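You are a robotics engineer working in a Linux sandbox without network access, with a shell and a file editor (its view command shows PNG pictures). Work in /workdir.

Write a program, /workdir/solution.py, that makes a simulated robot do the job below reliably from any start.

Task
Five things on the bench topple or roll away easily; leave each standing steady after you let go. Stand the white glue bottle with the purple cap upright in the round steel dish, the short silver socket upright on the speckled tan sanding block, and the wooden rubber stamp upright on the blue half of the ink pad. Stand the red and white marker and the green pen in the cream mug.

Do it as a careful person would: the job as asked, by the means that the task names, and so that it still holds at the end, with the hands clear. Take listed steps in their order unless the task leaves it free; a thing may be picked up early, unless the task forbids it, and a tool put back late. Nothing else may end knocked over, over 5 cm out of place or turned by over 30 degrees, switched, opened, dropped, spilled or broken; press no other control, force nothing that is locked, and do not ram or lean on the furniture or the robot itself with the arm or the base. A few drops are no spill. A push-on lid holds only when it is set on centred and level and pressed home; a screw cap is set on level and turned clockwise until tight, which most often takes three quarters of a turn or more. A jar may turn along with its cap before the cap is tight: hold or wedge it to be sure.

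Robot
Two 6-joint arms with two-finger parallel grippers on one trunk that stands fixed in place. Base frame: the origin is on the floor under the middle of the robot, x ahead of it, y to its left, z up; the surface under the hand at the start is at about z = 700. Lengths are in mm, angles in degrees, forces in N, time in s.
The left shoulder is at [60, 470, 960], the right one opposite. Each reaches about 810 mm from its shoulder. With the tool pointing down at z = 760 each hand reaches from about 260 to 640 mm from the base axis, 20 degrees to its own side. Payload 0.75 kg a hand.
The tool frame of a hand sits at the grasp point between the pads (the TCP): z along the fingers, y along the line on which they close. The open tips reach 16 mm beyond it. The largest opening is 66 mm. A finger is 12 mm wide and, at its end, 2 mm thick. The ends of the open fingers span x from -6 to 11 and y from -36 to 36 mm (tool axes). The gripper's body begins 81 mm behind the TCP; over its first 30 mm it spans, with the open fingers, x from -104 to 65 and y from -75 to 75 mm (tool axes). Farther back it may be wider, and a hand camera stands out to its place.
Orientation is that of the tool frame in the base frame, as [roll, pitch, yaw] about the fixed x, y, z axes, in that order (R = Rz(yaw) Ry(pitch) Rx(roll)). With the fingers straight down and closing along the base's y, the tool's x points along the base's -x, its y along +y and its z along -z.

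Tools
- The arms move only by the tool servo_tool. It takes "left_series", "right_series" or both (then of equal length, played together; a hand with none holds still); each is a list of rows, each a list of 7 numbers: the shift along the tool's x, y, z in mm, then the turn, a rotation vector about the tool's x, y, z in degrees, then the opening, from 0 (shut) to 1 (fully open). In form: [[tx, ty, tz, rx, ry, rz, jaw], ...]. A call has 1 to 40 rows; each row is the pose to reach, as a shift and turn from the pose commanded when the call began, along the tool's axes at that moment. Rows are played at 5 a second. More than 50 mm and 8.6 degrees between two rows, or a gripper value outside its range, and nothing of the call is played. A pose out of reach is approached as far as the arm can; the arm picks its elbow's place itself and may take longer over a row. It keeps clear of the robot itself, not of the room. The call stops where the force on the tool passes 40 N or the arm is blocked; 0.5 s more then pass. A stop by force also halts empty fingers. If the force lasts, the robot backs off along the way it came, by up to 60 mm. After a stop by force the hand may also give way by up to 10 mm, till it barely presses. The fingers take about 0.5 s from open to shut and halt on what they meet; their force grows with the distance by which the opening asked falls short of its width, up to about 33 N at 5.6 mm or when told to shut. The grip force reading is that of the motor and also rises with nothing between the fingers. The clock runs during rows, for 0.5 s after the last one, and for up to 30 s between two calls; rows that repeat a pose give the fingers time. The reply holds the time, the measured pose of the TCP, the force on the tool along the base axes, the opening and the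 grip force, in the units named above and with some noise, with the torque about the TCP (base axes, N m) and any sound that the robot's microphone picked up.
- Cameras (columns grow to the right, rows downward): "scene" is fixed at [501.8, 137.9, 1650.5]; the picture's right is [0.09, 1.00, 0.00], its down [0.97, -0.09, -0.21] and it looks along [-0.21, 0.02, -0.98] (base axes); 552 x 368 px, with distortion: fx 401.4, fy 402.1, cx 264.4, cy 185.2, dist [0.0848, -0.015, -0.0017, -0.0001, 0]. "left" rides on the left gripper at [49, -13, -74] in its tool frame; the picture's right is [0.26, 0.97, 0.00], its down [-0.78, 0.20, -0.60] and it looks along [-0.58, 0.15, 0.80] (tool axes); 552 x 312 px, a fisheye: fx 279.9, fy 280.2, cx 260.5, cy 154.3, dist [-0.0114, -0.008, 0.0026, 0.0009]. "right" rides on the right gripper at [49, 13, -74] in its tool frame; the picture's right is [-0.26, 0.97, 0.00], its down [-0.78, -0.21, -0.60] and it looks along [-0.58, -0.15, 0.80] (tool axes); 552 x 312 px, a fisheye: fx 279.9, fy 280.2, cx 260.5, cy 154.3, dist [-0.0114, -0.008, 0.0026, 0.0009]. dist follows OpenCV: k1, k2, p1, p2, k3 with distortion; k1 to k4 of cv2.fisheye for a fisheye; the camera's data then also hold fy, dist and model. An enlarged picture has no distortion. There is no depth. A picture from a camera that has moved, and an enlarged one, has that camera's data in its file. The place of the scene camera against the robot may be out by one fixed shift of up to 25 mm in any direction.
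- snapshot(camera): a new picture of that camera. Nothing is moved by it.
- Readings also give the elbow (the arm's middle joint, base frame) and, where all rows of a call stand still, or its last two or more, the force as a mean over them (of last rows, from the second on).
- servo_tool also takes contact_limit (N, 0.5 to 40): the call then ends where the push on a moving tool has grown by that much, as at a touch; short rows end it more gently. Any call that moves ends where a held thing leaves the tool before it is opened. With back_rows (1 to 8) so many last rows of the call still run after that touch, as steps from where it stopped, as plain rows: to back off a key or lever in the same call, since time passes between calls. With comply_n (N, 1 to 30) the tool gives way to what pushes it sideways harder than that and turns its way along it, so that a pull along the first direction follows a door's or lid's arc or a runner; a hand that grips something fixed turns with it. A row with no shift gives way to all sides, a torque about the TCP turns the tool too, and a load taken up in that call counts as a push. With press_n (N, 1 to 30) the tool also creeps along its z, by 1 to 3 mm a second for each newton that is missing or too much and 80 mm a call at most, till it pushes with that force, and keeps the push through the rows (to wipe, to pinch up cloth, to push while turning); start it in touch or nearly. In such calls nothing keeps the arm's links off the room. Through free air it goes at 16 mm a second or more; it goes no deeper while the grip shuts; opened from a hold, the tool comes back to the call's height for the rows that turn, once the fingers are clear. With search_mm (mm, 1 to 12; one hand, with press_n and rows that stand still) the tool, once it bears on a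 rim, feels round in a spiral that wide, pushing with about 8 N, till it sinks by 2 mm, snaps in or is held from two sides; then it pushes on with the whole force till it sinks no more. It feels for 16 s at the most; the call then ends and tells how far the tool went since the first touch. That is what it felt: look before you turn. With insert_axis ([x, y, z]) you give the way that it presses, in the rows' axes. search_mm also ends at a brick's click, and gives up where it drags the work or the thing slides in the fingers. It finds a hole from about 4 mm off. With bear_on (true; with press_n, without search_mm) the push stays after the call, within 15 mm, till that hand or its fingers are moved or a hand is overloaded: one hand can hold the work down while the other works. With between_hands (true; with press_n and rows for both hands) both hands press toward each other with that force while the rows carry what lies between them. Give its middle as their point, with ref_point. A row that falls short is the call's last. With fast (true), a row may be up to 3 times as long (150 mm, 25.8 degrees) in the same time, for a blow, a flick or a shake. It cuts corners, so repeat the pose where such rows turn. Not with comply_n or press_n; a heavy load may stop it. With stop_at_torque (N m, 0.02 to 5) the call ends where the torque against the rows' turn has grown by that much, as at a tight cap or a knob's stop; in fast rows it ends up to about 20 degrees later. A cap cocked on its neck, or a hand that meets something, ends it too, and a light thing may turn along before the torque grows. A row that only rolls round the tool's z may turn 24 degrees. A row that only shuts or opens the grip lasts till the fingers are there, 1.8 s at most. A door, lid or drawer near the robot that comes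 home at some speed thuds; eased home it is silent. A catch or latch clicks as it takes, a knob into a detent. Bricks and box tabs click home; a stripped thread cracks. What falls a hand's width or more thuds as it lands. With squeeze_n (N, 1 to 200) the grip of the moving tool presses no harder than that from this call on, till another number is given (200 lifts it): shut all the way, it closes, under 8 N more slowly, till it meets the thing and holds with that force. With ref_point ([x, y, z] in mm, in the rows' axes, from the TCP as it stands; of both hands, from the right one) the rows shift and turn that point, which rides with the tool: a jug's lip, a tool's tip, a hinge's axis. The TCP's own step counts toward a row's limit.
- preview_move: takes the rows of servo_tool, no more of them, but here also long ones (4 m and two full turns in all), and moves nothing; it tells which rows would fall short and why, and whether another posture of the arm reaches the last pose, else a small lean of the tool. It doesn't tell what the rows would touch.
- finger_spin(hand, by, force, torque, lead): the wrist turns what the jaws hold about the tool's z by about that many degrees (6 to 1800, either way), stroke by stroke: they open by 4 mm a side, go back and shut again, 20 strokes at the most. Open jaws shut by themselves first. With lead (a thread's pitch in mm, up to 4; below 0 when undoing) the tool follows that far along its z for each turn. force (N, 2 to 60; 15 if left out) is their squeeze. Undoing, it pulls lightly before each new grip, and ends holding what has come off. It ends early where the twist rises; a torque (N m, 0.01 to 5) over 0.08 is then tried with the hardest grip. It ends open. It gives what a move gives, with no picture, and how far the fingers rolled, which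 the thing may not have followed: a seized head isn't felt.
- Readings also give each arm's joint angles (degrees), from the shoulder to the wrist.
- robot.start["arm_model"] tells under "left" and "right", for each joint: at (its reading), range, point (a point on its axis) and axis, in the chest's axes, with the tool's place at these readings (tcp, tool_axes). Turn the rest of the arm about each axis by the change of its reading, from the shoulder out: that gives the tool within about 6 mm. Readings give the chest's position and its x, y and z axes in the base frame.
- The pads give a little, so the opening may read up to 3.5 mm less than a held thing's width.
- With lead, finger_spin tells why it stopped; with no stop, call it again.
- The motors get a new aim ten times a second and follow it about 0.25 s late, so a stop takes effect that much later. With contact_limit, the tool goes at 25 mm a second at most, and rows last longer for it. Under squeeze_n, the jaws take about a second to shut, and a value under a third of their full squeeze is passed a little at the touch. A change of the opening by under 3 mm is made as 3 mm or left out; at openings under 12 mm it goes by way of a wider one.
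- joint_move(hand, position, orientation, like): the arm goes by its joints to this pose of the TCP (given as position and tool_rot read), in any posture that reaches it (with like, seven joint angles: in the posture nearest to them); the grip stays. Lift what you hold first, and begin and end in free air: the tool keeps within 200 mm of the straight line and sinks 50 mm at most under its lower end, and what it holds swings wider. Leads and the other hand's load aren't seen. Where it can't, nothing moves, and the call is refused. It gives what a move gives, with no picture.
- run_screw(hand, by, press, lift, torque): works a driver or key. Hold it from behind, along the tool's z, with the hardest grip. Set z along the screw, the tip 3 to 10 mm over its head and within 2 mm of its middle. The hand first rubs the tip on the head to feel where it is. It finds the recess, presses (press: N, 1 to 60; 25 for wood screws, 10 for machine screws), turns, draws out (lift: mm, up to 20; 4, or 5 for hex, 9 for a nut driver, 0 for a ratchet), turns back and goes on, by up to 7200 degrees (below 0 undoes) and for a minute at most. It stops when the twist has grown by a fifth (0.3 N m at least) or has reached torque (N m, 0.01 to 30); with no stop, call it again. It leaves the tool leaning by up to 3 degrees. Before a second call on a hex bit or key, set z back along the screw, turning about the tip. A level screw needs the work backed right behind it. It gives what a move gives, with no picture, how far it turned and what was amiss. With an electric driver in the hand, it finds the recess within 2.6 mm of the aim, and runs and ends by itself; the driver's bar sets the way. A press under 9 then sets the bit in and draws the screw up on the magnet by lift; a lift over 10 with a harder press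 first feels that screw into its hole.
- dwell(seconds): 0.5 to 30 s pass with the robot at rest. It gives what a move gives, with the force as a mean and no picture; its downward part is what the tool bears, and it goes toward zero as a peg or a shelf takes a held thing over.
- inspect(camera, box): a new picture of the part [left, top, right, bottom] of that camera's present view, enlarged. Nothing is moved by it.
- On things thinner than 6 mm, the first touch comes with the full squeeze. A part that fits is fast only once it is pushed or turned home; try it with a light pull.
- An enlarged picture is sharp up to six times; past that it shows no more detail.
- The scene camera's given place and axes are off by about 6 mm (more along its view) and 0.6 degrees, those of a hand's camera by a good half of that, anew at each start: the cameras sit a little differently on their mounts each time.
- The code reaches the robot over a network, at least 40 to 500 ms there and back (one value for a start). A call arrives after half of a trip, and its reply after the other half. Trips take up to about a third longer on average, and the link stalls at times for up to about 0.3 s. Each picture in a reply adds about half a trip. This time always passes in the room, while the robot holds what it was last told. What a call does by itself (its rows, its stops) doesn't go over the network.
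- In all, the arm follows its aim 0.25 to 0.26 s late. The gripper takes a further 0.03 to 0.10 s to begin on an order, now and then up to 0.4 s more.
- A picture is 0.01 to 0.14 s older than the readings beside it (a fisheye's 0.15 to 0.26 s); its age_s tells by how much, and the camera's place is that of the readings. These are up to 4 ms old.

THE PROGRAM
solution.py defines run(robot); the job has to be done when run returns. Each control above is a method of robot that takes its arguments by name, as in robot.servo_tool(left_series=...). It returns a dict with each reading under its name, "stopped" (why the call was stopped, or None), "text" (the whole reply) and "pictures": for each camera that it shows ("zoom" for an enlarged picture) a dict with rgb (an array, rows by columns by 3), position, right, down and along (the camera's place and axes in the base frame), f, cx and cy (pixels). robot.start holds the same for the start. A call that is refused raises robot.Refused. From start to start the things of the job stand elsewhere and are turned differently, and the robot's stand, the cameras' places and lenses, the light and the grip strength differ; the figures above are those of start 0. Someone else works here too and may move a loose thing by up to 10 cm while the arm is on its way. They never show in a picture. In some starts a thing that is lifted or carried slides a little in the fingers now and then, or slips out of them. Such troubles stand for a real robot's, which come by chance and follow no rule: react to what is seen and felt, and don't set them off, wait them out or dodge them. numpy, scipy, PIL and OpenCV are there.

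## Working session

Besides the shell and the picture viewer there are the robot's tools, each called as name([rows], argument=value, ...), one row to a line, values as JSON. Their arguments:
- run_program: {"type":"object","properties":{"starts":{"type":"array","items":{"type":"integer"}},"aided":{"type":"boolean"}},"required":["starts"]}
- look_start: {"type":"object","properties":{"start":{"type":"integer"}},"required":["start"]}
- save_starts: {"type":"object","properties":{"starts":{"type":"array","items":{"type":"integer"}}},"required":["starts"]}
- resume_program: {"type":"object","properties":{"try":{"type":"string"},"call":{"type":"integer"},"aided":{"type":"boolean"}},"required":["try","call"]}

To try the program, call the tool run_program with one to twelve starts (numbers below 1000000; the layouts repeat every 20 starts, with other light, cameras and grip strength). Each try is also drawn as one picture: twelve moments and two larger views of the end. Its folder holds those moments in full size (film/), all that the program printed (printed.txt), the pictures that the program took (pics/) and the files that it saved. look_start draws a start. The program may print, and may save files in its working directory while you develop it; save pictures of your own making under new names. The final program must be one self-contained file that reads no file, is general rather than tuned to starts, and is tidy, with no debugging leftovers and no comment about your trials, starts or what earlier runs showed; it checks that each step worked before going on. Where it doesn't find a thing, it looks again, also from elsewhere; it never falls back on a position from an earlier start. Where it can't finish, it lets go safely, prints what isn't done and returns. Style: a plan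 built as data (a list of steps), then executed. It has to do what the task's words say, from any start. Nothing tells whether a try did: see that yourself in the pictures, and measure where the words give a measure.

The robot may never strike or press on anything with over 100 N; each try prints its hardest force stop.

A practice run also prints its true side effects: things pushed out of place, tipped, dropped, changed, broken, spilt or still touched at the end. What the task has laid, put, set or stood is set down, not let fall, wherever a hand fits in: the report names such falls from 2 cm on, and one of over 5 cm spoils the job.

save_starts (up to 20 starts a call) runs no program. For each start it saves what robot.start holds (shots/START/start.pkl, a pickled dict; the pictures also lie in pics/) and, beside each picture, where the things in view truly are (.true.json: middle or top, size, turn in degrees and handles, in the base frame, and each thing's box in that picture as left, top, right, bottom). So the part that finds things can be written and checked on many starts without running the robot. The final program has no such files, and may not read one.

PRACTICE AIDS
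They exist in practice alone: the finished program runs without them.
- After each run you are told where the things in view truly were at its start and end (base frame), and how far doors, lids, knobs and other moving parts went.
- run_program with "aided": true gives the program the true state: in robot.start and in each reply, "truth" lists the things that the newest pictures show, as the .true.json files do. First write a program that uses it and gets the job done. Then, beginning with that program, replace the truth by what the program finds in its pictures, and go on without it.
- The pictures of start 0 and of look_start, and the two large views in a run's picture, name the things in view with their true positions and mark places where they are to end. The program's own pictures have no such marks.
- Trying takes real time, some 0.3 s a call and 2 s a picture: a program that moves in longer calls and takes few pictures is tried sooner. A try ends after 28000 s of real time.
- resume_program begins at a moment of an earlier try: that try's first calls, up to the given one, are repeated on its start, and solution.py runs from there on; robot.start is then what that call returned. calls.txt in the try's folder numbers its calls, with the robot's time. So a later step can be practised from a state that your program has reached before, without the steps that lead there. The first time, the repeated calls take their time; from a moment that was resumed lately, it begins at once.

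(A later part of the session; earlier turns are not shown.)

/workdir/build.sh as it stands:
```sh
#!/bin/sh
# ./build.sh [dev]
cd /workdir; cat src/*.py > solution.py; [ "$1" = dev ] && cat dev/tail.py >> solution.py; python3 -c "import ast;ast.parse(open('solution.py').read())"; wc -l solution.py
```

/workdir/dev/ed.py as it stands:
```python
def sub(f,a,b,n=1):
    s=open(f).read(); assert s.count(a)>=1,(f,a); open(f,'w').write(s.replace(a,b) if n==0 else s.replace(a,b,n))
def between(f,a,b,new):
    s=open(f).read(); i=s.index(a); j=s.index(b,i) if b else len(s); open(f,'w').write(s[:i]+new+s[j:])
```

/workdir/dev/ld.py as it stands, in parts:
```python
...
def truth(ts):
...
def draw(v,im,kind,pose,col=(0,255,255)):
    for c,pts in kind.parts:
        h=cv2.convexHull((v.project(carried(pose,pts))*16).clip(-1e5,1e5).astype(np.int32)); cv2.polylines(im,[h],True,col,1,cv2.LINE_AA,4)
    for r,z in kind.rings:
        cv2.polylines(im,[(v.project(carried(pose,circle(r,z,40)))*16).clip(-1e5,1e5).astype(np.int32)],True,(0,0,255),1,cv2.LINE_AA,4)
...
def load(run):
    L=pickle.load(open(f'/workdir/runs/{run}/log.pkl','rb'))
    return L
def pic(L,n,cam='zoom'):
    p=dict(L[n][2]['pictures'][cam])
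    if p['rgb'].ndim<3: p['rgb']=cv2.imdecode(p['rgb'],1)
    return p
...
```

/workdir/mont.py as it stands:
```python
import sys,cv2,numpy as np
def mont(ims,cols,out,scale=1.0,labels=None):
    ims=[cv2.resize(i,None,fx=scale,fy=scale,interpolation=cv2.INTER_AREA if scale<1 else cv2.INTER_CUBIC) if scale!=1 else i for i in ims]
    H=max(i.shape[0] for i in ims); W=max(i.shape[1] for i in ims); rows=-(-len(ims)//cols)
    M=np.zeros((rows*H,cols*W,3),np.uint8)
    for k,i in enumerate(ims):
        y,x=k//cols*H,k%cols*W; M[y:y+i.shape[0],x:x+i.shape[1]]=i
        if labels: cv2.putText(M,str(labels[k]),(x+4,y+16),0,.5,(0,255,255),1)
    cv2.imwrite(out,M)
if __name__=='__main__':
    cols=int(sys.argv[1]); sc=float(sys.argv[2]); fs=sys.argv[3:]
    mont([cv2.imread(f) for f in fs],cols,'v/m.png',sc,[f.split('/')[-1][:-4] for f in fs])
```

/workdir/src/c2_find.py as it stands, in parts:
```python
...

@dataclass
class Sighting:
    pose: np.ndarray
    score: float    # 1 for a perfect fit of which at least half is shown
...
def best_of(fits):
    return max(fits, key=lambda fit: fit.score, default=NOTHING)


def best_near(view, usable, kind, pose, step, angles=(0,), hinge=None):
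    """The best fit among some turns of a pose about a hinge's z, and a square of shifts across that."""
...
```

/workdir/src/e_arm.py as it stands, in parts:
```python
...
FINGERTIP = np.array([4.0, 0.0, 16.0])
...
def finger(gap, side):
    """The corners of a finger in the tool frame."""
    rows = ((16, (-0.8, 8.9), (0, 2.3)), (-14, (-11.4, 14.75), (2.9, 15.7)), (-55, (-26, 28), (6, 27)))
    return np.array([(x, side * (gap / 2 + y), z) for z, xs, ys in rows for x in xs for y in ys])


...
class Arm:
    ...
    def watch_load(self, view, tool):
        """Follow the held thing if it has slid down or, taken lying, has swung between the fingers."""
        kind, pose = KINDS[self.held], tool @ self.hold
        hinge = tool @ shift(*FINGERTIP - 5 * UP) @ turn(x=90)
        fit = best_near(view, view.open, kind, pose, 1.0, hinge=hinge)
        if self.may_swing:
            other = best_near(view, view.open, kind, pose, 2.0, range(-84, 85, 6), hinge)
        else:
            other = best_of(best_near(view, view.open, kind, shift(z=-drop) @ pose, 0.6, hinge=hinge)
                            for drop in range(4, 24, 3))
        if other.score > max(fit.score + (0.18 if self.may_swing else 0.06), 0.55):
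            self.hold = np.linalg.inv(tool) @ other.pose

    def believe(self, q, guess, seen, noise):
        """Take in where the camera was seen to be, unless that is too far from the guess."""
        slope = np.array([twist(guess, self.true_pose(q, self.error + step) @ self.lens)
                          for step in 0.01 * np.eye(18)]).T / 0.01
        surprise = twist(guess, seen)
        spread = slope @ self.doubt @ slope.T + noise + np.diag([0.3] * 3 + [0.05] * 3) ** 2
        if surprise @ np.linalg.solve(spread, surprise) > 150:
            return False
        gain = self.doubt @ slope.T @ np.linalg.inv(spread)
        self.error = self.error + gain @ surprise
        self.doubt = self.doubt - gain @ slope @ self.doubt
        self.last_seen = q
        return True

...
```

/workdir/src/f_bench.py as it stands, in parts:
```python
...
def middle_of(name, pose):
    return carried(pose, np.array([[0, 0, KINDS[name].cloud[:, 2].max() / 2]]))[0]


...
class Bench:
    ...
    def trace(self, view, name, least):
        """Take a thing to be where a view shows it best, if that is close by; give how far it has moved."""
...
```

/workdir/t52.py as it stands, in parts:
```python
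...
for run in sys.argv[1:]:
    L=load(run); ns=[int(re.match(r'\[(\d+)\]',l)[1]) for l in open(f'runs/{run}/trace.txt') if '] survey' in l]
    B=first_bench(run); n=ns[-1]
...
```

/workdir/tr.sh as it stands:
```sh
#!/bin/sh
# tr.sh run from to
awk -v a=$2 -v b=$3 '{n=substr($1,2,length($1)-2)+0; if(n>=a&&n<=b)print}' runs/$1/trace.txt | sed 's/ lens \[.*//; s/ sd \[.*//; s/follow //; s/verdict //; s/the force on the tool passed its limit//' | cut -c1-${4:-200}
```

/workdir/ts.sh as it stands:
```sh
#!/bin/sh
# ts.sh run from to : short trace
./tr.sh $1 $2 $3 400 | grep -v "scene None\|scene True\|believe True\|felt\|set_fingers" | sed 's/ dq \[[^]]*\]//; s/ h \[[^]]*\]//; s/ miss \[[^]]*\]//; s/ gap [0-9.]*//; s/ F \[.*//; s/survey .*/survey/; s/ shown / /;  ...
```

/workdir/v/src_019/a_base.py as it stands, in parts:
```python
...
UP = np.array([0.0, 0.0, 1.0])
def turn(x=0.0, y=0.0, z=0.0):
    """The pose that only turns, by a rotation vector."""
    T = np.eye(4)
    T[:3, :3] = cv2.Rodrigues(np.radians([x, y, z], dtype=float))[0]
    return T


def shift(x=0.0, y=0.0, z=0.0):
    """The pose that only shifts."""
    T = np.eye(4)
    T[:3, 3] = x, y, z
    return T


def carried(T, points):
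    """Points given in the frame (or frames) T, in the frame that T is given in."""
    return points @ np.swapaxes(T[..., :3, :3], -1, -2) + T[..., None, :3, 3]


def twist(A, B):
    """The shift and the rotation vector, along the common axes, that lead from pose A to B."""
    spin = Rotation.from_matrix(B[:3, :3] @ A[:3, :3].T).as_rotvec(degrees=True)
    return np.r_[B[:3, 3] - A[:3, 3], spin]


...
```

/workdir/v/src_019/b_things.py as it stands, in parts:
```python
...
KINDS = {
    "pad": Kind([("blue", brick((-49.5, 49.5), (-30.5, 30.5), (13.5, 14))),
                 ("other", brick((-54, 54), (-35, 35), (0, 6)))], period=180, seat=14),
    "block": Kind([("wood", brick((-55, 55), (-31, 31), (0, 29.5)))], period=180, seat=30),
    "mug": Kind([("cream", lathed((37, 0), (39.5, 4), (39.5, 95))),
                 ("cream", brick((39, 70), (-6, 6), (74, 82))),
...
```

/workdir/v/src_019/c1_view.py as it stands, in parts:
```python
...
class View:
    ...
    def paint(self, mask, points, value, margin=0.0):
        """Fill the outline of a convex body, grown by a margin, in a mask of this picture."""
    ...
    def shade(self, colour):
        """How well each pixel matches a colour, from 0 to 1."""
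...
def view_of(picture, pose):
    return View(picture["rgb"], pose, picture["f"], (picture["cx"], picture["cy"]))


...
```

```bash
cd /workdir && ./ts.sh 020_start47 280 386 130 | fold -w 4000; python3 - <<'EOF'
exec(open('dev/ld.py').read())
L=load('020_start47'); last=None
for n,(c,k,o) in enumerate(L):
    T=truth(o.get('truth',[]))
    if n>275 and 'pen' in T and (last is None or np.abs(T['pen'][0]-last).max()>5): last=T['pen'][0]; print(n,last,T['pen'][1:],end='; ')
EOF
```

```text
[282] r p28 at [350 -13 765];[284] r p28 at [417 -98 974];[285] r p28 at [418 -96 945];[286] HOLD pen [30.2 -8.2 12.2] [0.0 36.0 -0.0];[286] mug hand False 0.21 0.15 d [-9.0 -8.1 0.0];[288] r p28 at [417 -94 973];[290] r p28 at [419 -94 1008];[291] r p28 at [421 -96 949];[292] mug hand True 0.45 0.28 d [0.0 0.0 0.0];[293] dish scene False 0.20 0.18 d [-9.5 7.4 0.0];[293] spot dish 0.26 0.40 [501 133 721] z1.00;[294] r p12 at [416 -91 937];[295] r p12 at [417 -93 936];[296] mug hand True 0.60 0.36 d [-0.3 -0.6 0.0];[297] r p12 at [419 -94 864];[298] mug hand True 0.68 0.38 d [-0.6 -0.6 0.0];[311] touch_down None after [4.6 1.0 -6.6];[312] TRUTH pen [398 -71 804] -> [325 -34 706] tilt 72;[313] r p12 touch at [399 -77 916];[316] r p40 at [43 -288 1078];[325] spot pen 0.66 1.00 [327 -41 705] z0.00;[325] survey;[325] plan_move pen->mug right cost 5.0 tilt 8>-65 q [66 50 79 -10 50 92] [37 37 111 123 42 31];[328] r p40 at [278 -25 805];[329] pen hand True 0.62 1.00 d [-1.9 0.3 0.0];[330] r p12 at [282 -27 769];[331] pen hand True 0.62 1.00 d [-1.6 0.0 0.0];[333] r p12 at [286 -28 737];[334] pen hand True 0.66 1.00 d [-2.2 0.3 0.0];[335] r p12 at [286 -29 724];[336] look FAILED;[337] spot pen 0.22 0.46 [432 -100 777] z-0.90;[342] touch_down -0.8 after [-0.5 -1.5 -0.8];[345] r p12 touch at [286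 -29 730];[348] r p28 at [287 -29 881];[350] r p28 at [416 -68 932];[351] mug hand None 0.26 0.26 d [-5.6 -1.6 0.0];[354] r p12 at [416 -69 922];[355] mug hand None 0.27 0.20 d [2.9 6.3 0.0];[357] r p12 at [418 -70 847];[358] mug hand None 0.23 0.12 d [2.7 -7.3 0.0];[372] touch_down -5.3 after [-2.2 -2.8 -5.2];[373] TRUTH pen [416 -70 779] -> [435 -63 767] tilt 65;[374] r p12 touch at [394 -151 856];[377] r p40 at [47 -289 1078];[386] spot pen 0.99 0.64 [435 -66 773] z-0.85;[386] survey;
276 [399.  -2. 705.] (4.0, 0); 279 [398.  -2. 720.] (5.0, 3); 282 [399.  -2. 751.] (5.0, 3); 283 [420. -69. 903.] (106.0, 93); 284 [423. -92. 923.] (164.0, 86); 285 [424. -90. 894.] (165.0, 86); 288 [425. -90. 923.] (166.0, 85); 289 [406. -84. 955.] (150.0, 68); 290 [399. -77. 964.] (150.0, 64); 291 [401. -78. 905.] (150.0, 65); 294 [397. -73. 894.] (150.0, 64); 297 [400. -76. 820.] (150.0, 64); 300 [400. -76. 814.] (150.0, 64); 303 [400. -74. 808.] (151.0, 64); 309 [396. -67. 801.] (150.0, 65); 312 [325. -34. 706.] (161.0, 72); 345 [325. -35. 721.] (162.0, 72); 348 [327. -35. 871.] (162.0, 73); 349 [368. -29. 888.] (108.0, 89); 350 [416. -65. 890.] (77.0, 85); 354 [417. -67. 880.] (76.0, 85); 357 [418. -68. 805.] (75.0, 85); 362 [418. -69. 796.] (76.0, 85); 364 [417. -69. 789.] (76.0, 85); 366 [417. -70. 782.] (76.0, 85); 368 [416. -70. 776.] (76.0, 85); 373 [435. -63. 767.] (50.0, 65); 
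```

```bash
cd /workdir && cat t39.py; cat > t62.py <<'EOF'
exec(open('dev/ld.py').read())
run=sys.argv[1]; L=load(run); ims=[]; prev=None
for n in map(int,sys.argv[2:]):
    s=L[n][2]['state']; v=view_of(pic(L,n),s['pose']@s['lens']); im=v.rgb[:,:,::-1].copy(); k=KINDS[s['held']]
    if prev is not None: draw(v,im,k,s['pose']@prev,(255,0,255))
    draw(v,im,k,s['pose']@s['hold']); prev=s['hold']
    ims.append(np.vstack([cv2.resize(im,(500,333)),cv2.resize(cv2.cvtColor((v.shade(k.parts[0][0])*255).astype(np.uint8),cv2.COLOR_GRAY2BGR),(500,333))]))
cv2.imwrite('v/m.png',np.hstack(ims))
EOF
grep -n "believe\|look FAILED" runs/020_start47/trace.txt | awk -F'[][]' '$2>275 && $2<300 {print $2}' | tr '\n' ' '; python3 t62.py 020_start47 280 286 292
```

```text
exec(open('dev/ld.py').read())
L=load(sys.argv[1]); name=sys.argv[2]; ims=[]
for n in map(int,sys.argv[3:]):
    p=pic(L,n); st=L[n][2].get('state')
    if st:
        v=view_of(p,st['pose']@st['lens']); pose=st['poses'].get(name)
    im=p['rgb'][:,:,::-1].copy()
    if st and pose is not None: draw(v,im,KINDS[name],pose)
    ims.append(cv2.resize(im,(630,420)))
    T=truth(L[n][2].get('truth',[])); print(n,T.get(name))
while len(ims)%2: ims.append(ims[0]*0)
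cv2.imwrite('v/m.png',np.vstack([np.hstack(ims[i:i+2]) for i in range(0,len(ims),2)]))
280 286 292 296 298 
```

View /workdir/v/m.png

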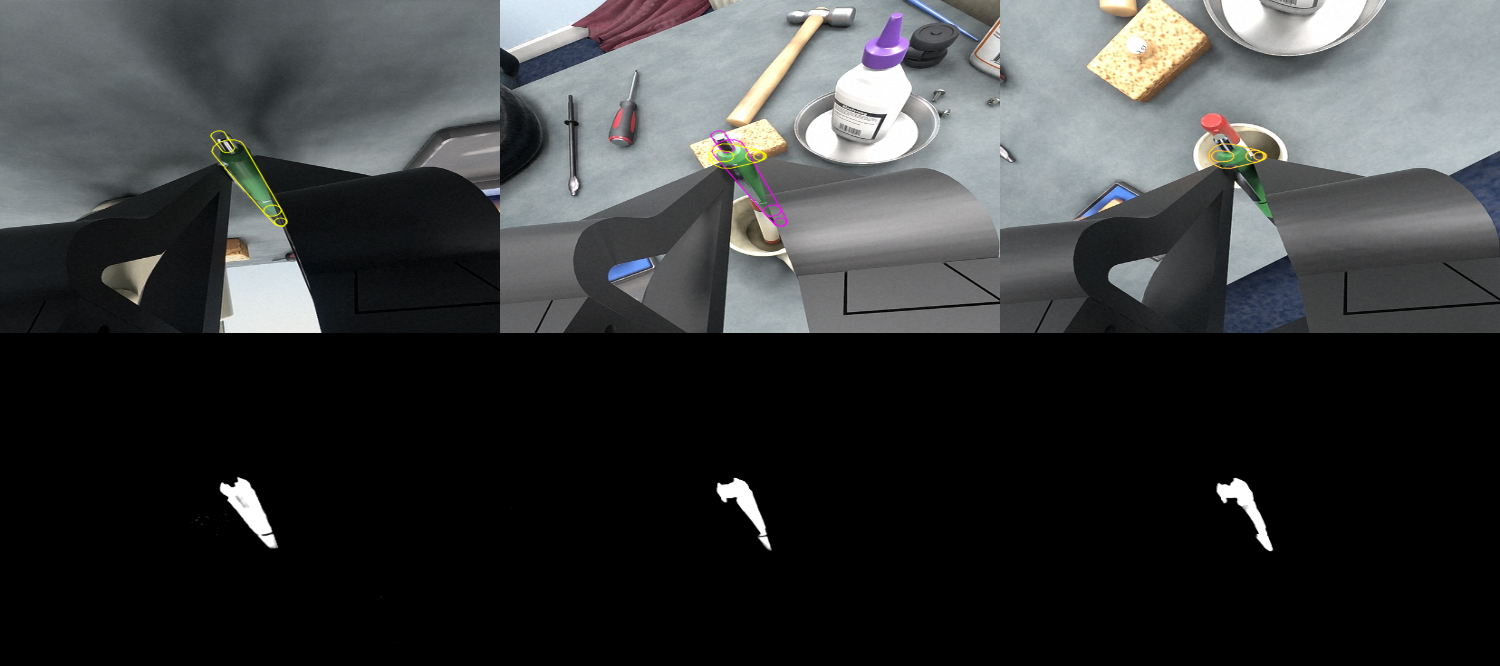

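```bash
cd /workdir && cat > t63.py <<'EOF'
exec(open('dev/ld.py').read())
import re
def covered(view,kind,pose):
    mask=np.zeros_like(view.open); view.paint(mask,carried(pose,kind.parts[0][1]),1)
    return (view.shade(kind.parts[0][0])*mask*view.open).sum()
ims=[]
for d in sorted(glob.glob('runs/0*')):
    run=d[5:]
    if not os.path.exists(d+'/trace.txt'): continue
    ev=[l for l in open(d+'/trace.txt') if '] HOLD' in l]
    if not ev: continue
    L=load(run)
    for l in ev:
        n=int(re.match(r'\[(\d+)\]',l)[1]); s=L[n][2].get('state')
        if not s: continue
        name=s['held']; k=KINDS[name]; v=view_of(pic(L,n),s['pose']@s['lens'])
        a=np.array(re.findall(r'-?\d+\.\d',l),float); new=s['pose']@s['hold']
        oldR=Rotation.from_rotvec(-a[3:],degrees=True).as_matrix()@s['hold'][:3,:3]
        old=s['pose'].copy(); old[:3,:3]=s['pose'][:3,:3]@oldR; old[:3,3]=0
        old=shift(*(middle_of(name,new)-a[:3]-middle_of(name,old)))@old
        for side in (-1,1): v.paint(v.open,carried(s['pose'],finger(s['gap'],side)),0,2.0)
        T=truth(L[n][2].get('truth',[])).get(name)
        print(run,n,name,a,'ratio %.2f'%(covered(v,k,new)/max(covered(v,k,old),1)),flush=True)
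        im=v.rgb[:,:,::-1].copy(); draw(v,im,k,old,(255,0,255)); draw(v,im,k,new); h,w=im.shape[:2]
        im=cv2.resize(im[:int(h*.8),w//5:w*4//5],(270,240)); cv2.putText(im,f'{run[:3]}_{run[9:]} {n}',(2,14),0,.5,(0,0,255),1); ims.append(im)
while len(ims)%6: ims.append(ims[0]*0)
cv2.imwrite('v/m.png',np.vstack([np.hstack(ims[i:i+6]) for i in range(0,len(ims),6)]))
EOF
python3 t63.py
```

```text
009_start10 276 pen [  1.6  -0.8 -14.    0.   -0.   -0. ] ratio 0.00
009_start11 252 pen [ 0.2 -1.2 -9.1 -0.  -0.  -0. ] ratio 0.00
009_start12 234 pen [ 0.  -1.3 -7.3 -0.   0.   0. ] ratio 0.00
010_start15 26 bottle [ -1.2  -0.7 -10.7  -0.   -0.   -0. ] ratio 1.08
010_start19 27 bottle [-0.1 -0.6 -9.9  0.  -0.   0. ] ratio 1.17
011_start38 192 marker [-0.5  3.5 -2.7 -0.   6.   0. ] ratio 0.98
012_start16 55 bottle [-29.3 -15.6  12.8   0.   48.    0. ] ratio 0.81
012_start16 82 bottle [ -0.4 -28.9   6.1  -0.   36.   -0. ] ratio 0.78
015_start15 105 stamp [ -1.9   4.    7.1  -0.  -12.   -0. ] ratio 1.02
015_start15 280 stamp [ -5.2  10.1   9.4   0.  -84.    0. ] ratio 1.05
015_start15 287 stamp [  0.6   0.   16.2   0.  -30.    0. ] ratio 0.93
020_start46 26 bottle [ -2.6  -0.7 -12.9   0.   -0.   -0. ] ratio 1.30
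020_start47 286 pen [30.2 -8.2 12.2  0.  36.  -0. ] ratio 0.86
```

View /workdir/v/m.png

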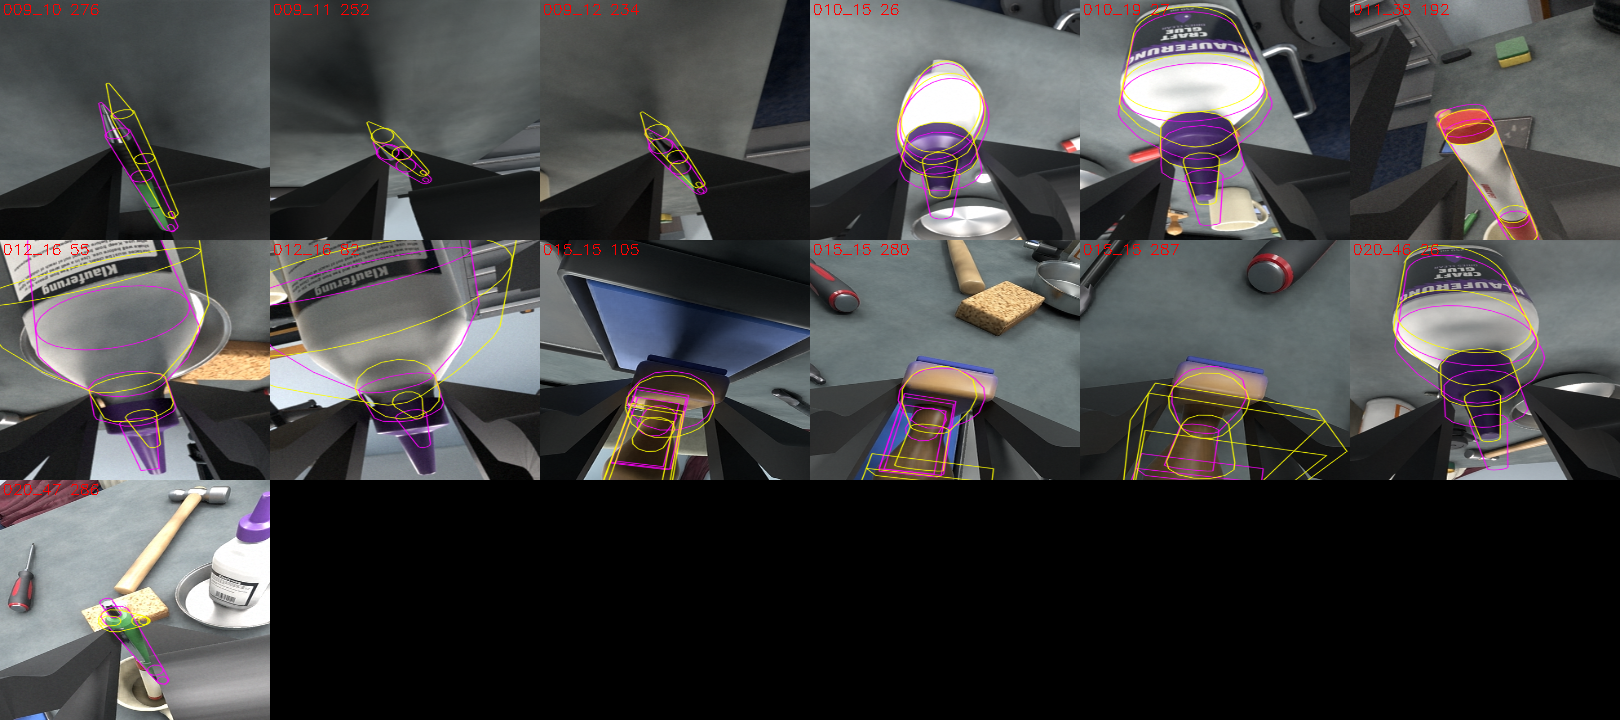

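```bash
cd /workdir && cat t34.py; grep -c "HOLD" runs/0*/trace.txt | grep -v ":0"
```

```text
exec(open('dev/ld.py').read())
# true pose of the held thing against the believed one, in the tool frame
for run in sys.argv[1:]:
    L=load(run); last=None
    for n,(c,k,o) in enumerate(L):
        st=o.get('state')
        if not st or 'truth' not in o: continue
        T=truth(o['truth'])
        if not st['held']:
            offs=[T[m][0]-middle_of(m,p) for m,p in st['poses'].items() if m in T and m in('bottle','socket','stamp','block','marker','pen') and np.linalg.norm(T[m][0]-middle_of(m,p))<30]
            if offs: off=np.median(offs,axis=0)
            continue
        m=st['held']
        if m not in T: print(run,n,m,'unseen'); continue
        P=st['pose']@st['hold']; d=T[m][0]-middle_of(m,P)-off
        tilt=np.degrees(np.arccos(abs(P[2,2]))); tilt=tilt if KINDS[m].stands else 90-tilt
        if np.linalg.norm(d)>3.5 or abs(tilt-T[m][2])>4: print(run,n,m,'d',d.round(0),'tool',(d@st['pose'][:3,:3]).round(0),'tilt',round(tilt),T[m][2],'gap',st['gap'])
runs/009_start10/trace.txt:1
runs/009_start11/trace.txt:1
runs/009_start12/trace.txt:1
runs/010_start15/trace.txt:1
runs/010_start19/trace.txt:1
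runs/011_start38/trace.txt:1
runs/012_start16/trace.txt:2
runs/015_start15/trace.txt:3
runs/020_start46/trace.txt:1
runs/020_start47/trace.txt:1
```

```bash
cd /workdir && R=$(ls runs | grep "^0\(07\|08\|09\|11\|20\)"); python3 - $R <<'EOF'
exec(open('dev/ld.py').read())
for run in sys.argv[1:]:
    L=load(run); rows=[]; off=np.zeros(3); cur=None
    for n,(c,k,o) in enumerate(L):
        st=o.get('state')
        if not st or 'truth' not in o: continue
        T=truth(o['truth'])
        if not st['held']:
            offs=[T[m][0]-middle_of(m,p) for m,p in st['poses'].items() if m in T and m in('bottle','socket','stamp','block','marker','pen') and np.linalg.norm(T[m][0]-middle_of(m,p))<40]
            if offs: off=np.median(offs,axis=0)
            continue
        m=st['held']
        if m not in T: continue
        P=st['pose']@st['hold']; d=T[m][0]-middle_of(m,P)-off
        tilt=np.degrees(np.arccos(abs(P[2,2]))); tilt=tilt if KINDS[m].stands else 90-tilt
        tt=T[m][2]; tt=min(tt,180-tt)
        if np.linalg.norm(d)>7 or abs(tilt-tt)>7: rows.append(f"{n} {m} d{d.round().astype(int)} t{round(tilt)}/{tt}")
    if rows: print(run,'; '.join(rows))
EOF
```

```text
007_start2 265 pen d[ 1 -1 -7] t1/8; 267 pen d[ 1  0 -7] t0/9; 269 pen d[ 1 -1 -7] t0/9
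008_start6 28 bottle d[  3   0 -16] t1/3; 30 bottle d[  2   0 -15] t0/3; 32 bottle d[  3   0 -15] t0/3
009_start10 276 pen d[-2  2 14] t0/0; 282 pen d[-13   8   4] t72/72; 286 pen d[-12   7   3] t72/72; 289 pen d[-14   7   3] t72/71
009_start11 252 pen d[ 1  4 10] t0/1
009_start12 234 pen d[-2  5  7] t0/1; 240 pen d[ 1 -7 -3] t84/84; 243 pen d[ 1 -7 -3] t84/84; 246 pen d[ 1 -7 -4] t84/84
009_start13 238 pen d[-2 -8  0] t0/1
011_start36 202 marker d[0 3 1] t0/72; 208 marker d[2 0 2] t72/85; 211 marker d[1 1 2] t72/85; 213 marker d[1 1 3] t72/85
020_start45 80 bottle d[-4  5 -3] t1/1; 84 bottle d[-4  5 -2] t0/0; 87 bottle d[-4  5 -2] t0/0
020_start46 314 pen d[1 1 2] t0/74; 320 pen d[1 0 3] t72/85; 324 pen d[0 0 2] t71/85; 327 pen d[1 0 0] t72/85
020_start47 221 marker d[-1  1  1] t0/73; 227 marker d[0 0 1] t72/86; 230 marker d[-1  1  1] t72/86; 232 marker d[0 1 1] t72/86; 286 pen d[-32   9 -12] t60/86; 292 pen d[-30  18   9] t85/65; 296 pen d[-30  18  11] t84/64; 298 pen d[-30  17   9] t84/64; 346 pen d[0 1 2] t0/72; 351 pen d[ 1 -2  1] t72/85; 355 pen d[ 0 -2  0] t72/85; 358 pen d[ 0 -2  0] t72/85
```

```bash
cd /workdir && cat > t64.py <<'EOF'
exec(open('dev/ld.py').read())
def covered(view,kind,pose):
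    mask=np.zeros_like(view.open); view.paint(mask,carried(pose,kind.parts[0][1]),1)
    return (view.shade(kind.parts[0][0])*mask*view.open).sum()
N=0
for run in sys.argv[1:]:
    L=load(run); hold=None
    for n,(c,k,o) in enumerate(L):
        s=o.get('state')
        if not s: continue
        if s['held'] not in('pen','marker'): hold=None; continue
        if hold is None: hold=s['hold']
        name=s['held']; k=KINDS[name]; tool=s['pose']; v=view_of(pic(L,n),tool@s['lens']); N+=1
        for side in (-1,1): v.paint(v.open,carried(tool,finger(s['gap'],side)),0,2.0)
        pose=tool@hold; hinge=tool@shift(*FINGERTIP-5*UP)@turn(x=90)
        fit=best_near(v,v.open,k,pose,1.0,hinge=hinge); out=[]
        for R in (range(-18,19,3),[a for a in range(-84,85,6) if abs(a)>18]):
            other=best_near(v,v.open,k,pose,2.0,R,hinge); ang=twist(pose,other.pose)[3:]@hinge[:3,2]
            out.append((other.score-fit.score,other.score,ang,covered(v,k,other.pose)/max(covered(v,k,fit.pose),1)))
        if max(out[0][0],out[1][0])>0.1 or run.startswith('007_start2') and name=='pen': print(run,n,name,'fit %.2f'%fit.score,' | '.join('+%.2f =%.2f a%.0f r%.2f'%x for x in out),flush=True)
print(N)
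EOF
(python3 t64.py $(ls runs | grep "^0\(07\|08\|11\)") > v/o0.txt & python3 t64.py $(ls runs | grep "^0\(09\|20\)") > v/o1.txt; wait); cat v/o0.txt v/o1.txt
```

```text
007_start2 246 pen fit -0.00 +0.08 =0.08 a3 r0.00 | +0.12 =0.12 a-78 r0.00
007_start2 249 pen fit 0.00 +0.09 =0.09 a3 r0.00 | +0.14 =0.14 a-78 r0.00
007_start2 252 pen fit 0.08 +0.04 =0.12 a15 r0.00 | +0.04 =0.11 a24 r0.00
007_start2 265 pen fit 0.06 +0.02 =0.08 a-12 r0.00 | +0.01 =0.07 a-72 r0.00
007_start2 267 pen fit 0.06 +0.02 =0.08 a-3 r1.00 | +0.01 =0.07 a-72 r0.00
007_start2 269 pen fit 0.06 +0.01 =0.07 a-3 r1.00 | +0.02 =0.07 a-72 r0.00
007_start2 315 pen fit 0.63 +0.01 =0.64 a-3 r0.99 | +-0.03 =0.60 a-36 r0.44
007_start2 318 pen fit 0.62 +0.02 =0.64 a-3 r0.99 | +-0.02 =0.60 a-36 r0.44
007_start2 320 pen fit 0.53 +0.03 =0.56 a-3 r0.99 | +0.10 =0.63 a-36 r0.44
007_start4 266 pen fit 0.36 +0.14 =0.50 a-15 r0.91 | +0.12 =0.48 a-24 r0.83
007_start4 269 pen fit 0.36 +0.14 =0.49 a-15 r0.94 | +0.12 =0.48 a-24 r0.83
007_start4 272 pen fit 0.36 +0.12 =0.48 a-15 r0.91 | +0.12 =0.48 a-24 r0.83
008_start7 237 pen fit 0.37 +0.19 =0.55 a-18 r0.90 | +0.17 =0.54 a-36 r0.86
008_start7 240 pen fit 0.37 +0.19 =0.56 a-18 r0.90 | +0.17 =0.54 a-36 r0.86
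008_start7 243 pen fit 0.36 +0.21 =0.56 a-15 r0.94 | +0.20 =0.56 a-36 r0.85
008_start8 231 pen fit 0.48 +0.01 =0.49 a-12 r0.87 | +0.13 =0.61 a-30 r0.46
011_start37 228 pen fit 0.34 +0.04 =0.38 a-9 r1.03 | +0.14 =0.48 a-60 r0.49
011_start37 231 pen fit 0.35 +0.06 =0.41 a-18 r0.92 | +0.13 =0.48 a-60 r0.51
011_start38 192 marker fit 0.58 +0.25 =0.83 a-6 r0.99 | +0.12 =0.69 a-24 r0.00
011_start38 195 marker fit 0.55 +0.25 =0.80 a-6 r0.98 | +0.11 =0.67 a-30 r0.00
011_start38 197 marker fit 0.49 +0.27 =0.76 a-9 r0.91 | +0.20 =0.69 a-24 r0.00
134
009_start13 238 pen fit 0.37 +0.07 =0.44 a-6 r1.00 | +0.15 =0.52 a-42 r0.46
009_start13 243 pen fit 0.44 +0.11 =0.55 a-12 r0.90 | +0.17 =0.61 a-42 r0.55
009_start13 247 pen fit 0.43 +0.12 =0.55 a-12 r0.94 | +0.18 =0.61 a-42 r0.55
009_start13 250 pen fit 0.44 +0.11 =0.55 a-12 r0.91 | +0.16 =0.60 a-42 r0.55
009_start13 253 pen fit 0.36 +0.11 =0.47 a-12 r0.92 | +0.26 =0.62 a-42 r0.59
020_start47 286 pen fit 0.25 +0.18 =0.43 a-18 r0.95 | +0.32 =0.56 a-36 r0.88
020_start47 292 pen fit 0.23 +0.21 =0.44 a-18 r0.94 | +0.37 =0.60 a-36 r0.90
020_start47 296 pen fit 0.23 +0.21 =0.44 a-18 r0.93 | +0.36 =0.60 a-36 r0.89
020_start47 298 pen fit 0.25 +0.21 =0.45 a-18 r0.93 | +0.37 =0.62 a-36 r0.88
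020_start47 346 pen fit -0.00 +0.06 =0.06 a6 r0.00 | +0.11 =0.11 a-78 r0.00
020_start51 296 pen fit 0.06 +0.10 =0.16 a12 r0.00 | +0.10 =0.16 a72 r0.00
020_start51 299 pen fit 0.06 +0.10 =0.16 a18 r0.00 | +0.10 =0.16 a24 r0.00
137
```

```bash
cd /workdir && cat > e1.py <<'EOF'
exec(open('dev/ed.py').read())
sub('src/c2_find.py','''@dataclass
class Sighting:
''','''def colour_under(view, kind, pose):
    """How many open pixels of its colour a thing at this pose accounts for."""
    (colour, points), mask = kind.parts[0], np.zeros_like(view.open)
    view.paint(mask, carried(pose, points), 1)
    return (view.shade(colour) * mask * view.open).sum()


@dataclass
class Sighting:
''')
between('src/e_arm.py','''        if self.may_swing:
''','''    def believe(''','''        if self.may_swing:
            other = best_near(view, view.open, kind, pose, 2.0, range(-84, 85, 6), hinge)
            moved = (other.score > max(fit.score + 0.18, 0.7)
                     and colour_under(view, kind, other.pose) > 0.9 * colour_under(view, kind, fit.pose))
        else:
            other = best_of(best_near(view, view.open, kind, shift(z=-drop) @ pose, 0.6, hinge=hinge)
                            for drop in range(4, 24, 3))
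            moved = other.score > max(fit.score + 0.06, 0.55)
        if moved:
            self.hold = np.linalg.inv(tool) @ other.pose

''')
EOF
python3 e1.py; ./build.sh dev; cat > t65.py <<'EOF'
exec(open('dev/ld.py').read())
# margins of the slide test for upright things, and what the truth says
for run in sys.argv[1:]:
    L=load(run); hold=None; off=np.zeros(3); out=[]
    for n,(c,k,o) in enumerate(L):
        s=o.get('state')
        if not s: continue
        if s['held'] not in('bottle','stamp'): hold=None; continue
        if hold is None: hold=s['hold']
        name=s['held']; k=KINDS[name]; tool=s['pose']; v=view_of(pic(L,n),tool@s['lens'])
        for side in (-1,1): v.paint(v.open,carried(tool,finger(s['gap'],side)),0,2.0)
        pose=tool@hold; hinge=tool@shift(*FINGERTIP-5*UP)@turn(x=90)
        fit=best_near(v,v.open,k,pose,1.0,hinge=hinge)
        other=best_of(best_near(v,v.open,k,shift(z=-d)@pose,0.6,hinge=hinge) for d in range(4,24,3))
        T=truth(o.get('truth',[])).get(name)
        if other.score-fit.score>0.0: out.append(f"{n} {name} {fit.score:.2f}>{other.score:.2f} dz{(other.pose-pose)[2,3]:.0f}/{T[0][2]-middle_of(name,pose)[2] if T else 99:.0f}")
    if out: print(run,'; '.join(out),flush=True)
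EOF
(python3 t65.py $(ls runs | grep "^0\(07\|08\|11\)") > v/o0.txt & python3 t65.py $(ls runs | grep "^0\(09\|20\)") > v/o1.txt; wait); cat v/o0.txt v/o1.txt
```

```text
1789 solution.py
007_start1 34 bottle 0.76>0.76 dz-1/-0
008_start6 28 bottle 0.41>0.79 dz-13/-16; 30 bottle 0.41>0.77 dz-14/-15; 32 bottle 0.40>0.76 dz-13/-15
011_start20 151 stamp 0.84>0.85 dz-2/1; 156 stamp 0.83>0.84 dz-2/-0; 159 stamp 0.84>0.85 dz-2/1
011_start36 35 bottle 0.75>0.75 dz-1/-0; 37 bottle 0.75>0.75 dz-1/-1
011_start38 27 bottle 0.76>0.79 dz-2/0; 32 bottle 0.80>0.83 dz-2/-0; 35 bottle 0.80>0.83 dz-2/-1; 37 bottle 0.79>0.82 dz-2/-1
011_start42 131 stamp 0.77>0.78 dz-1/-0
011_start44 136 stamp 0.95>0.95 dz-1/1
009_start12 26 bottle 0.81>0.81 dz-1/-0
009_start14 29 bottle 0.84>0.84 dz-2/-0; 34 bottle 0.83>0.84 dz-2/1
009_start9 127 stamp 0.92>0.92 dz-1/1; 134 stamp 0.92>0.93 dz-1/1
020_start45 27 bottle 0.73>0.73 dz-1/0; 31 bottle 0.72>0.72 dz-1/-0; 34 bottle 0.72>0.72 dz-1/0
020_start46 26 bottle 0.76>0.76 dz-1/0; 91 bottle 0.78>0.79 dz-1/0; 94 bottle 0.78>0.80 dz-1/-1; 96 bottle 0.78>0.78 dz-1/-1; 190 stamp 0.93>0.95 dz-1/-0
020_start47 30 bottle 0.80>0.81 dz-3/-3; 33 bottle 0.80>0.80 dz-3/-4; 35 bottle 0.78>0.79 dz-3/-4
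020_start52 132 stamp 0.87>0.87 dz-1/1
020_start54 34 bottle 0.85>0.86 dz-2/-1
```

```bash
cd /workdir && cat > pm.sh <<'EOF'
#!/bin/sh
# pm.sh prefix : planned moves per run, and sudden falls of things
for d in runs/$1*; do printf "%s: " ${d#runs/}; grep -h "plan_move" $d/trace.txt | awk '{printf "%s%s(%s %s) ", ($3=="EXC"?"!":""), $3, substr($4,1,1), $6}' | sed 's/bottle->dish/B/g; s/socket->block/So/g; s/stamp->pad/St/g; s/marker->mug/M/g; s/pen->mug/P/g'; grep -h TRUTH $d/trace.txt | awk -F'[][ ]+' '{for(i=1;i<=NF;i++) if($i=="->"){ if ($(i-1)-$(i+3)>14) printf "FALL %s ",$0}}'; echo; done
EOF
chmod +x pm.sh; ./pm.sh 008; ./pm.sh 009; ./pm.sh 011; ./pm.sh 020
```

```text
008_start5: bottle->None(r 0.5) B(l 1.9) So(l 0.4) St(l 0.0) M(l 3.9) P(l 3.7) 
008_start6: B(r 0.7) So(l 2.2) St(l 0.3) M(l 4.2) M(l 1.9) P(l 3.8) 
008_start7: B(r 0.1) So(r 2.2) St(l 2.6) M(r 1.8) M(r 2.2) P(r 2.8) FALL [255] TRUTH pen [451 -72 781] -> [439 -61 766] tilt 65 
008_start8: B(l 1.4) So(l 2.9) St(l 0.1) M(l 1.8) P(l 2.9) FALL [242] TRUTH pen [504 200 782] -> [499 175 765] tilt 55 
009_start10: B(r 0.0) So(r 0.6) So(r 0.4) St(l 0.8) M(r 1.6) M(r 1.6) P(r 5.3) 
009_start11: B(r 0.0) So(r 0.4) So(r 0.5) St(l 3.2) M(r 2.0) P(r 3.7) 
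009_start12: B(r 0.1) So(r 2.2) St(l 1.0) M(r 1.6) P(r 3.2) 
009_start13: B(l 0.7) So(l 5.1) St(l 0.1) M(l 2.0) P(l 4.1) 
009_start14: B(r 0.0) So(r 1.3) So(r 1.2) St(l 0.4) M(l 2.1) P(r 3.2) 
009_start9: B(r 0.1) So(r 5.7) St(l 0.5) M(r 1.8) P(l 4.0) 
011_start20: B(l 1.4) So(l 2.5) So(l 2.6) St(l 0.7) M(l 1.8) P(l 3.5) FALL [282] TRUTH pen [481 158 782] -> [483 169 767] tilt 65 
011_start35: B(r 0.0) So(r 1.1) St(l 2.1) M(r 1.7) P(l 6.4) 
011_start36: B(l 1.1) So(l 2.7) St(l 0.8) M(l 1.5) M(l 1.6) P(l 4.1) 
011_start37: B(r 0.3) So(r 2.0) St(r 1.6) M(r 1.8) P(r 4.9) 
011_start38: B(r 0.0) So(r 1.4) St(l 2.4) M(r 4.9) P(r 5.6) FALL [269] TRUTH pen [391 -105 782] -> [394 -87 767] tilt 59 
011_start39: B(r 0.1) So(r 1.5) St(l 1.5) M(r 2.0) P(l 3.9) 
011_start41: B(l 1.5) So(l 2.1) St(l 0.1) M(l 1.5) P(l 4.0) 
011_start42: B(r 0.6) So(l 1.7) St(l 0.2) M(l 2.7) P(l 3.9) 
011_start43: B(r 0.0) So(r 2.7) St(l 0.4) M(r 2.0) P(l 4.2) 
011_start44: B(r 0.7) So(l 1.8) St(l 0.5) M(l 1.8) P(l 4.5) P(l 3.9) 
020_start45: bottle->None(r 3.6) B(l 1.9) So(l 0.4) St(l 0.0) M(l 3.9) P(l 4.1) 
020_start46: B(r 0.6) B(r 0.7) B(r 0.7) So(l 2.3) St(l 0.3) M(l 4.2) P(l 2.8) P(l 4.4) 
020_start47: B(r 0.1) So(r 2.2) St(l 2.1) M(r 1.8) M(r 1.9) P(r 2.8) P(r 5.0) FALL [312] TRUTH pen [398 -71 804] -> [325 -34 706] tilt 72 
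020_start48: B(l 1.4) So(l 3.1) St(l 0.1) M(l 1.8) P(l 3.3) 
020_start49: B(r 0.1) So(r 5.8) St(l 0.4) M(r 1.8) P(l 4.1) P(l 3.9) 
020_start50: B(r 0.0) So(r 0.6) St(l 1.0) M(r 1.5) P(r 4.6) 
020_start51: B(r 0.0) So(r 0.8) stamp->None(r 3.9) St(l 0.1) M(r 2.0) P(r 3.9) 
020_start52: B(r 0.1) So(r 2.5) St(l 0.8) M(r 1.6) P(r 3.1) 
020_start53: B(l 0.8) So(l 4.8) St(l 0.1) M(l 1.4) P(l 3.7) 
020_start54: B(r 0.0) So(r 1.3) St(l 0.6) M(l 2.0) P(r 3.2) 
```

```bash
cd /workdir; ./build.sh dev
```

```text
1789 solution.py
```

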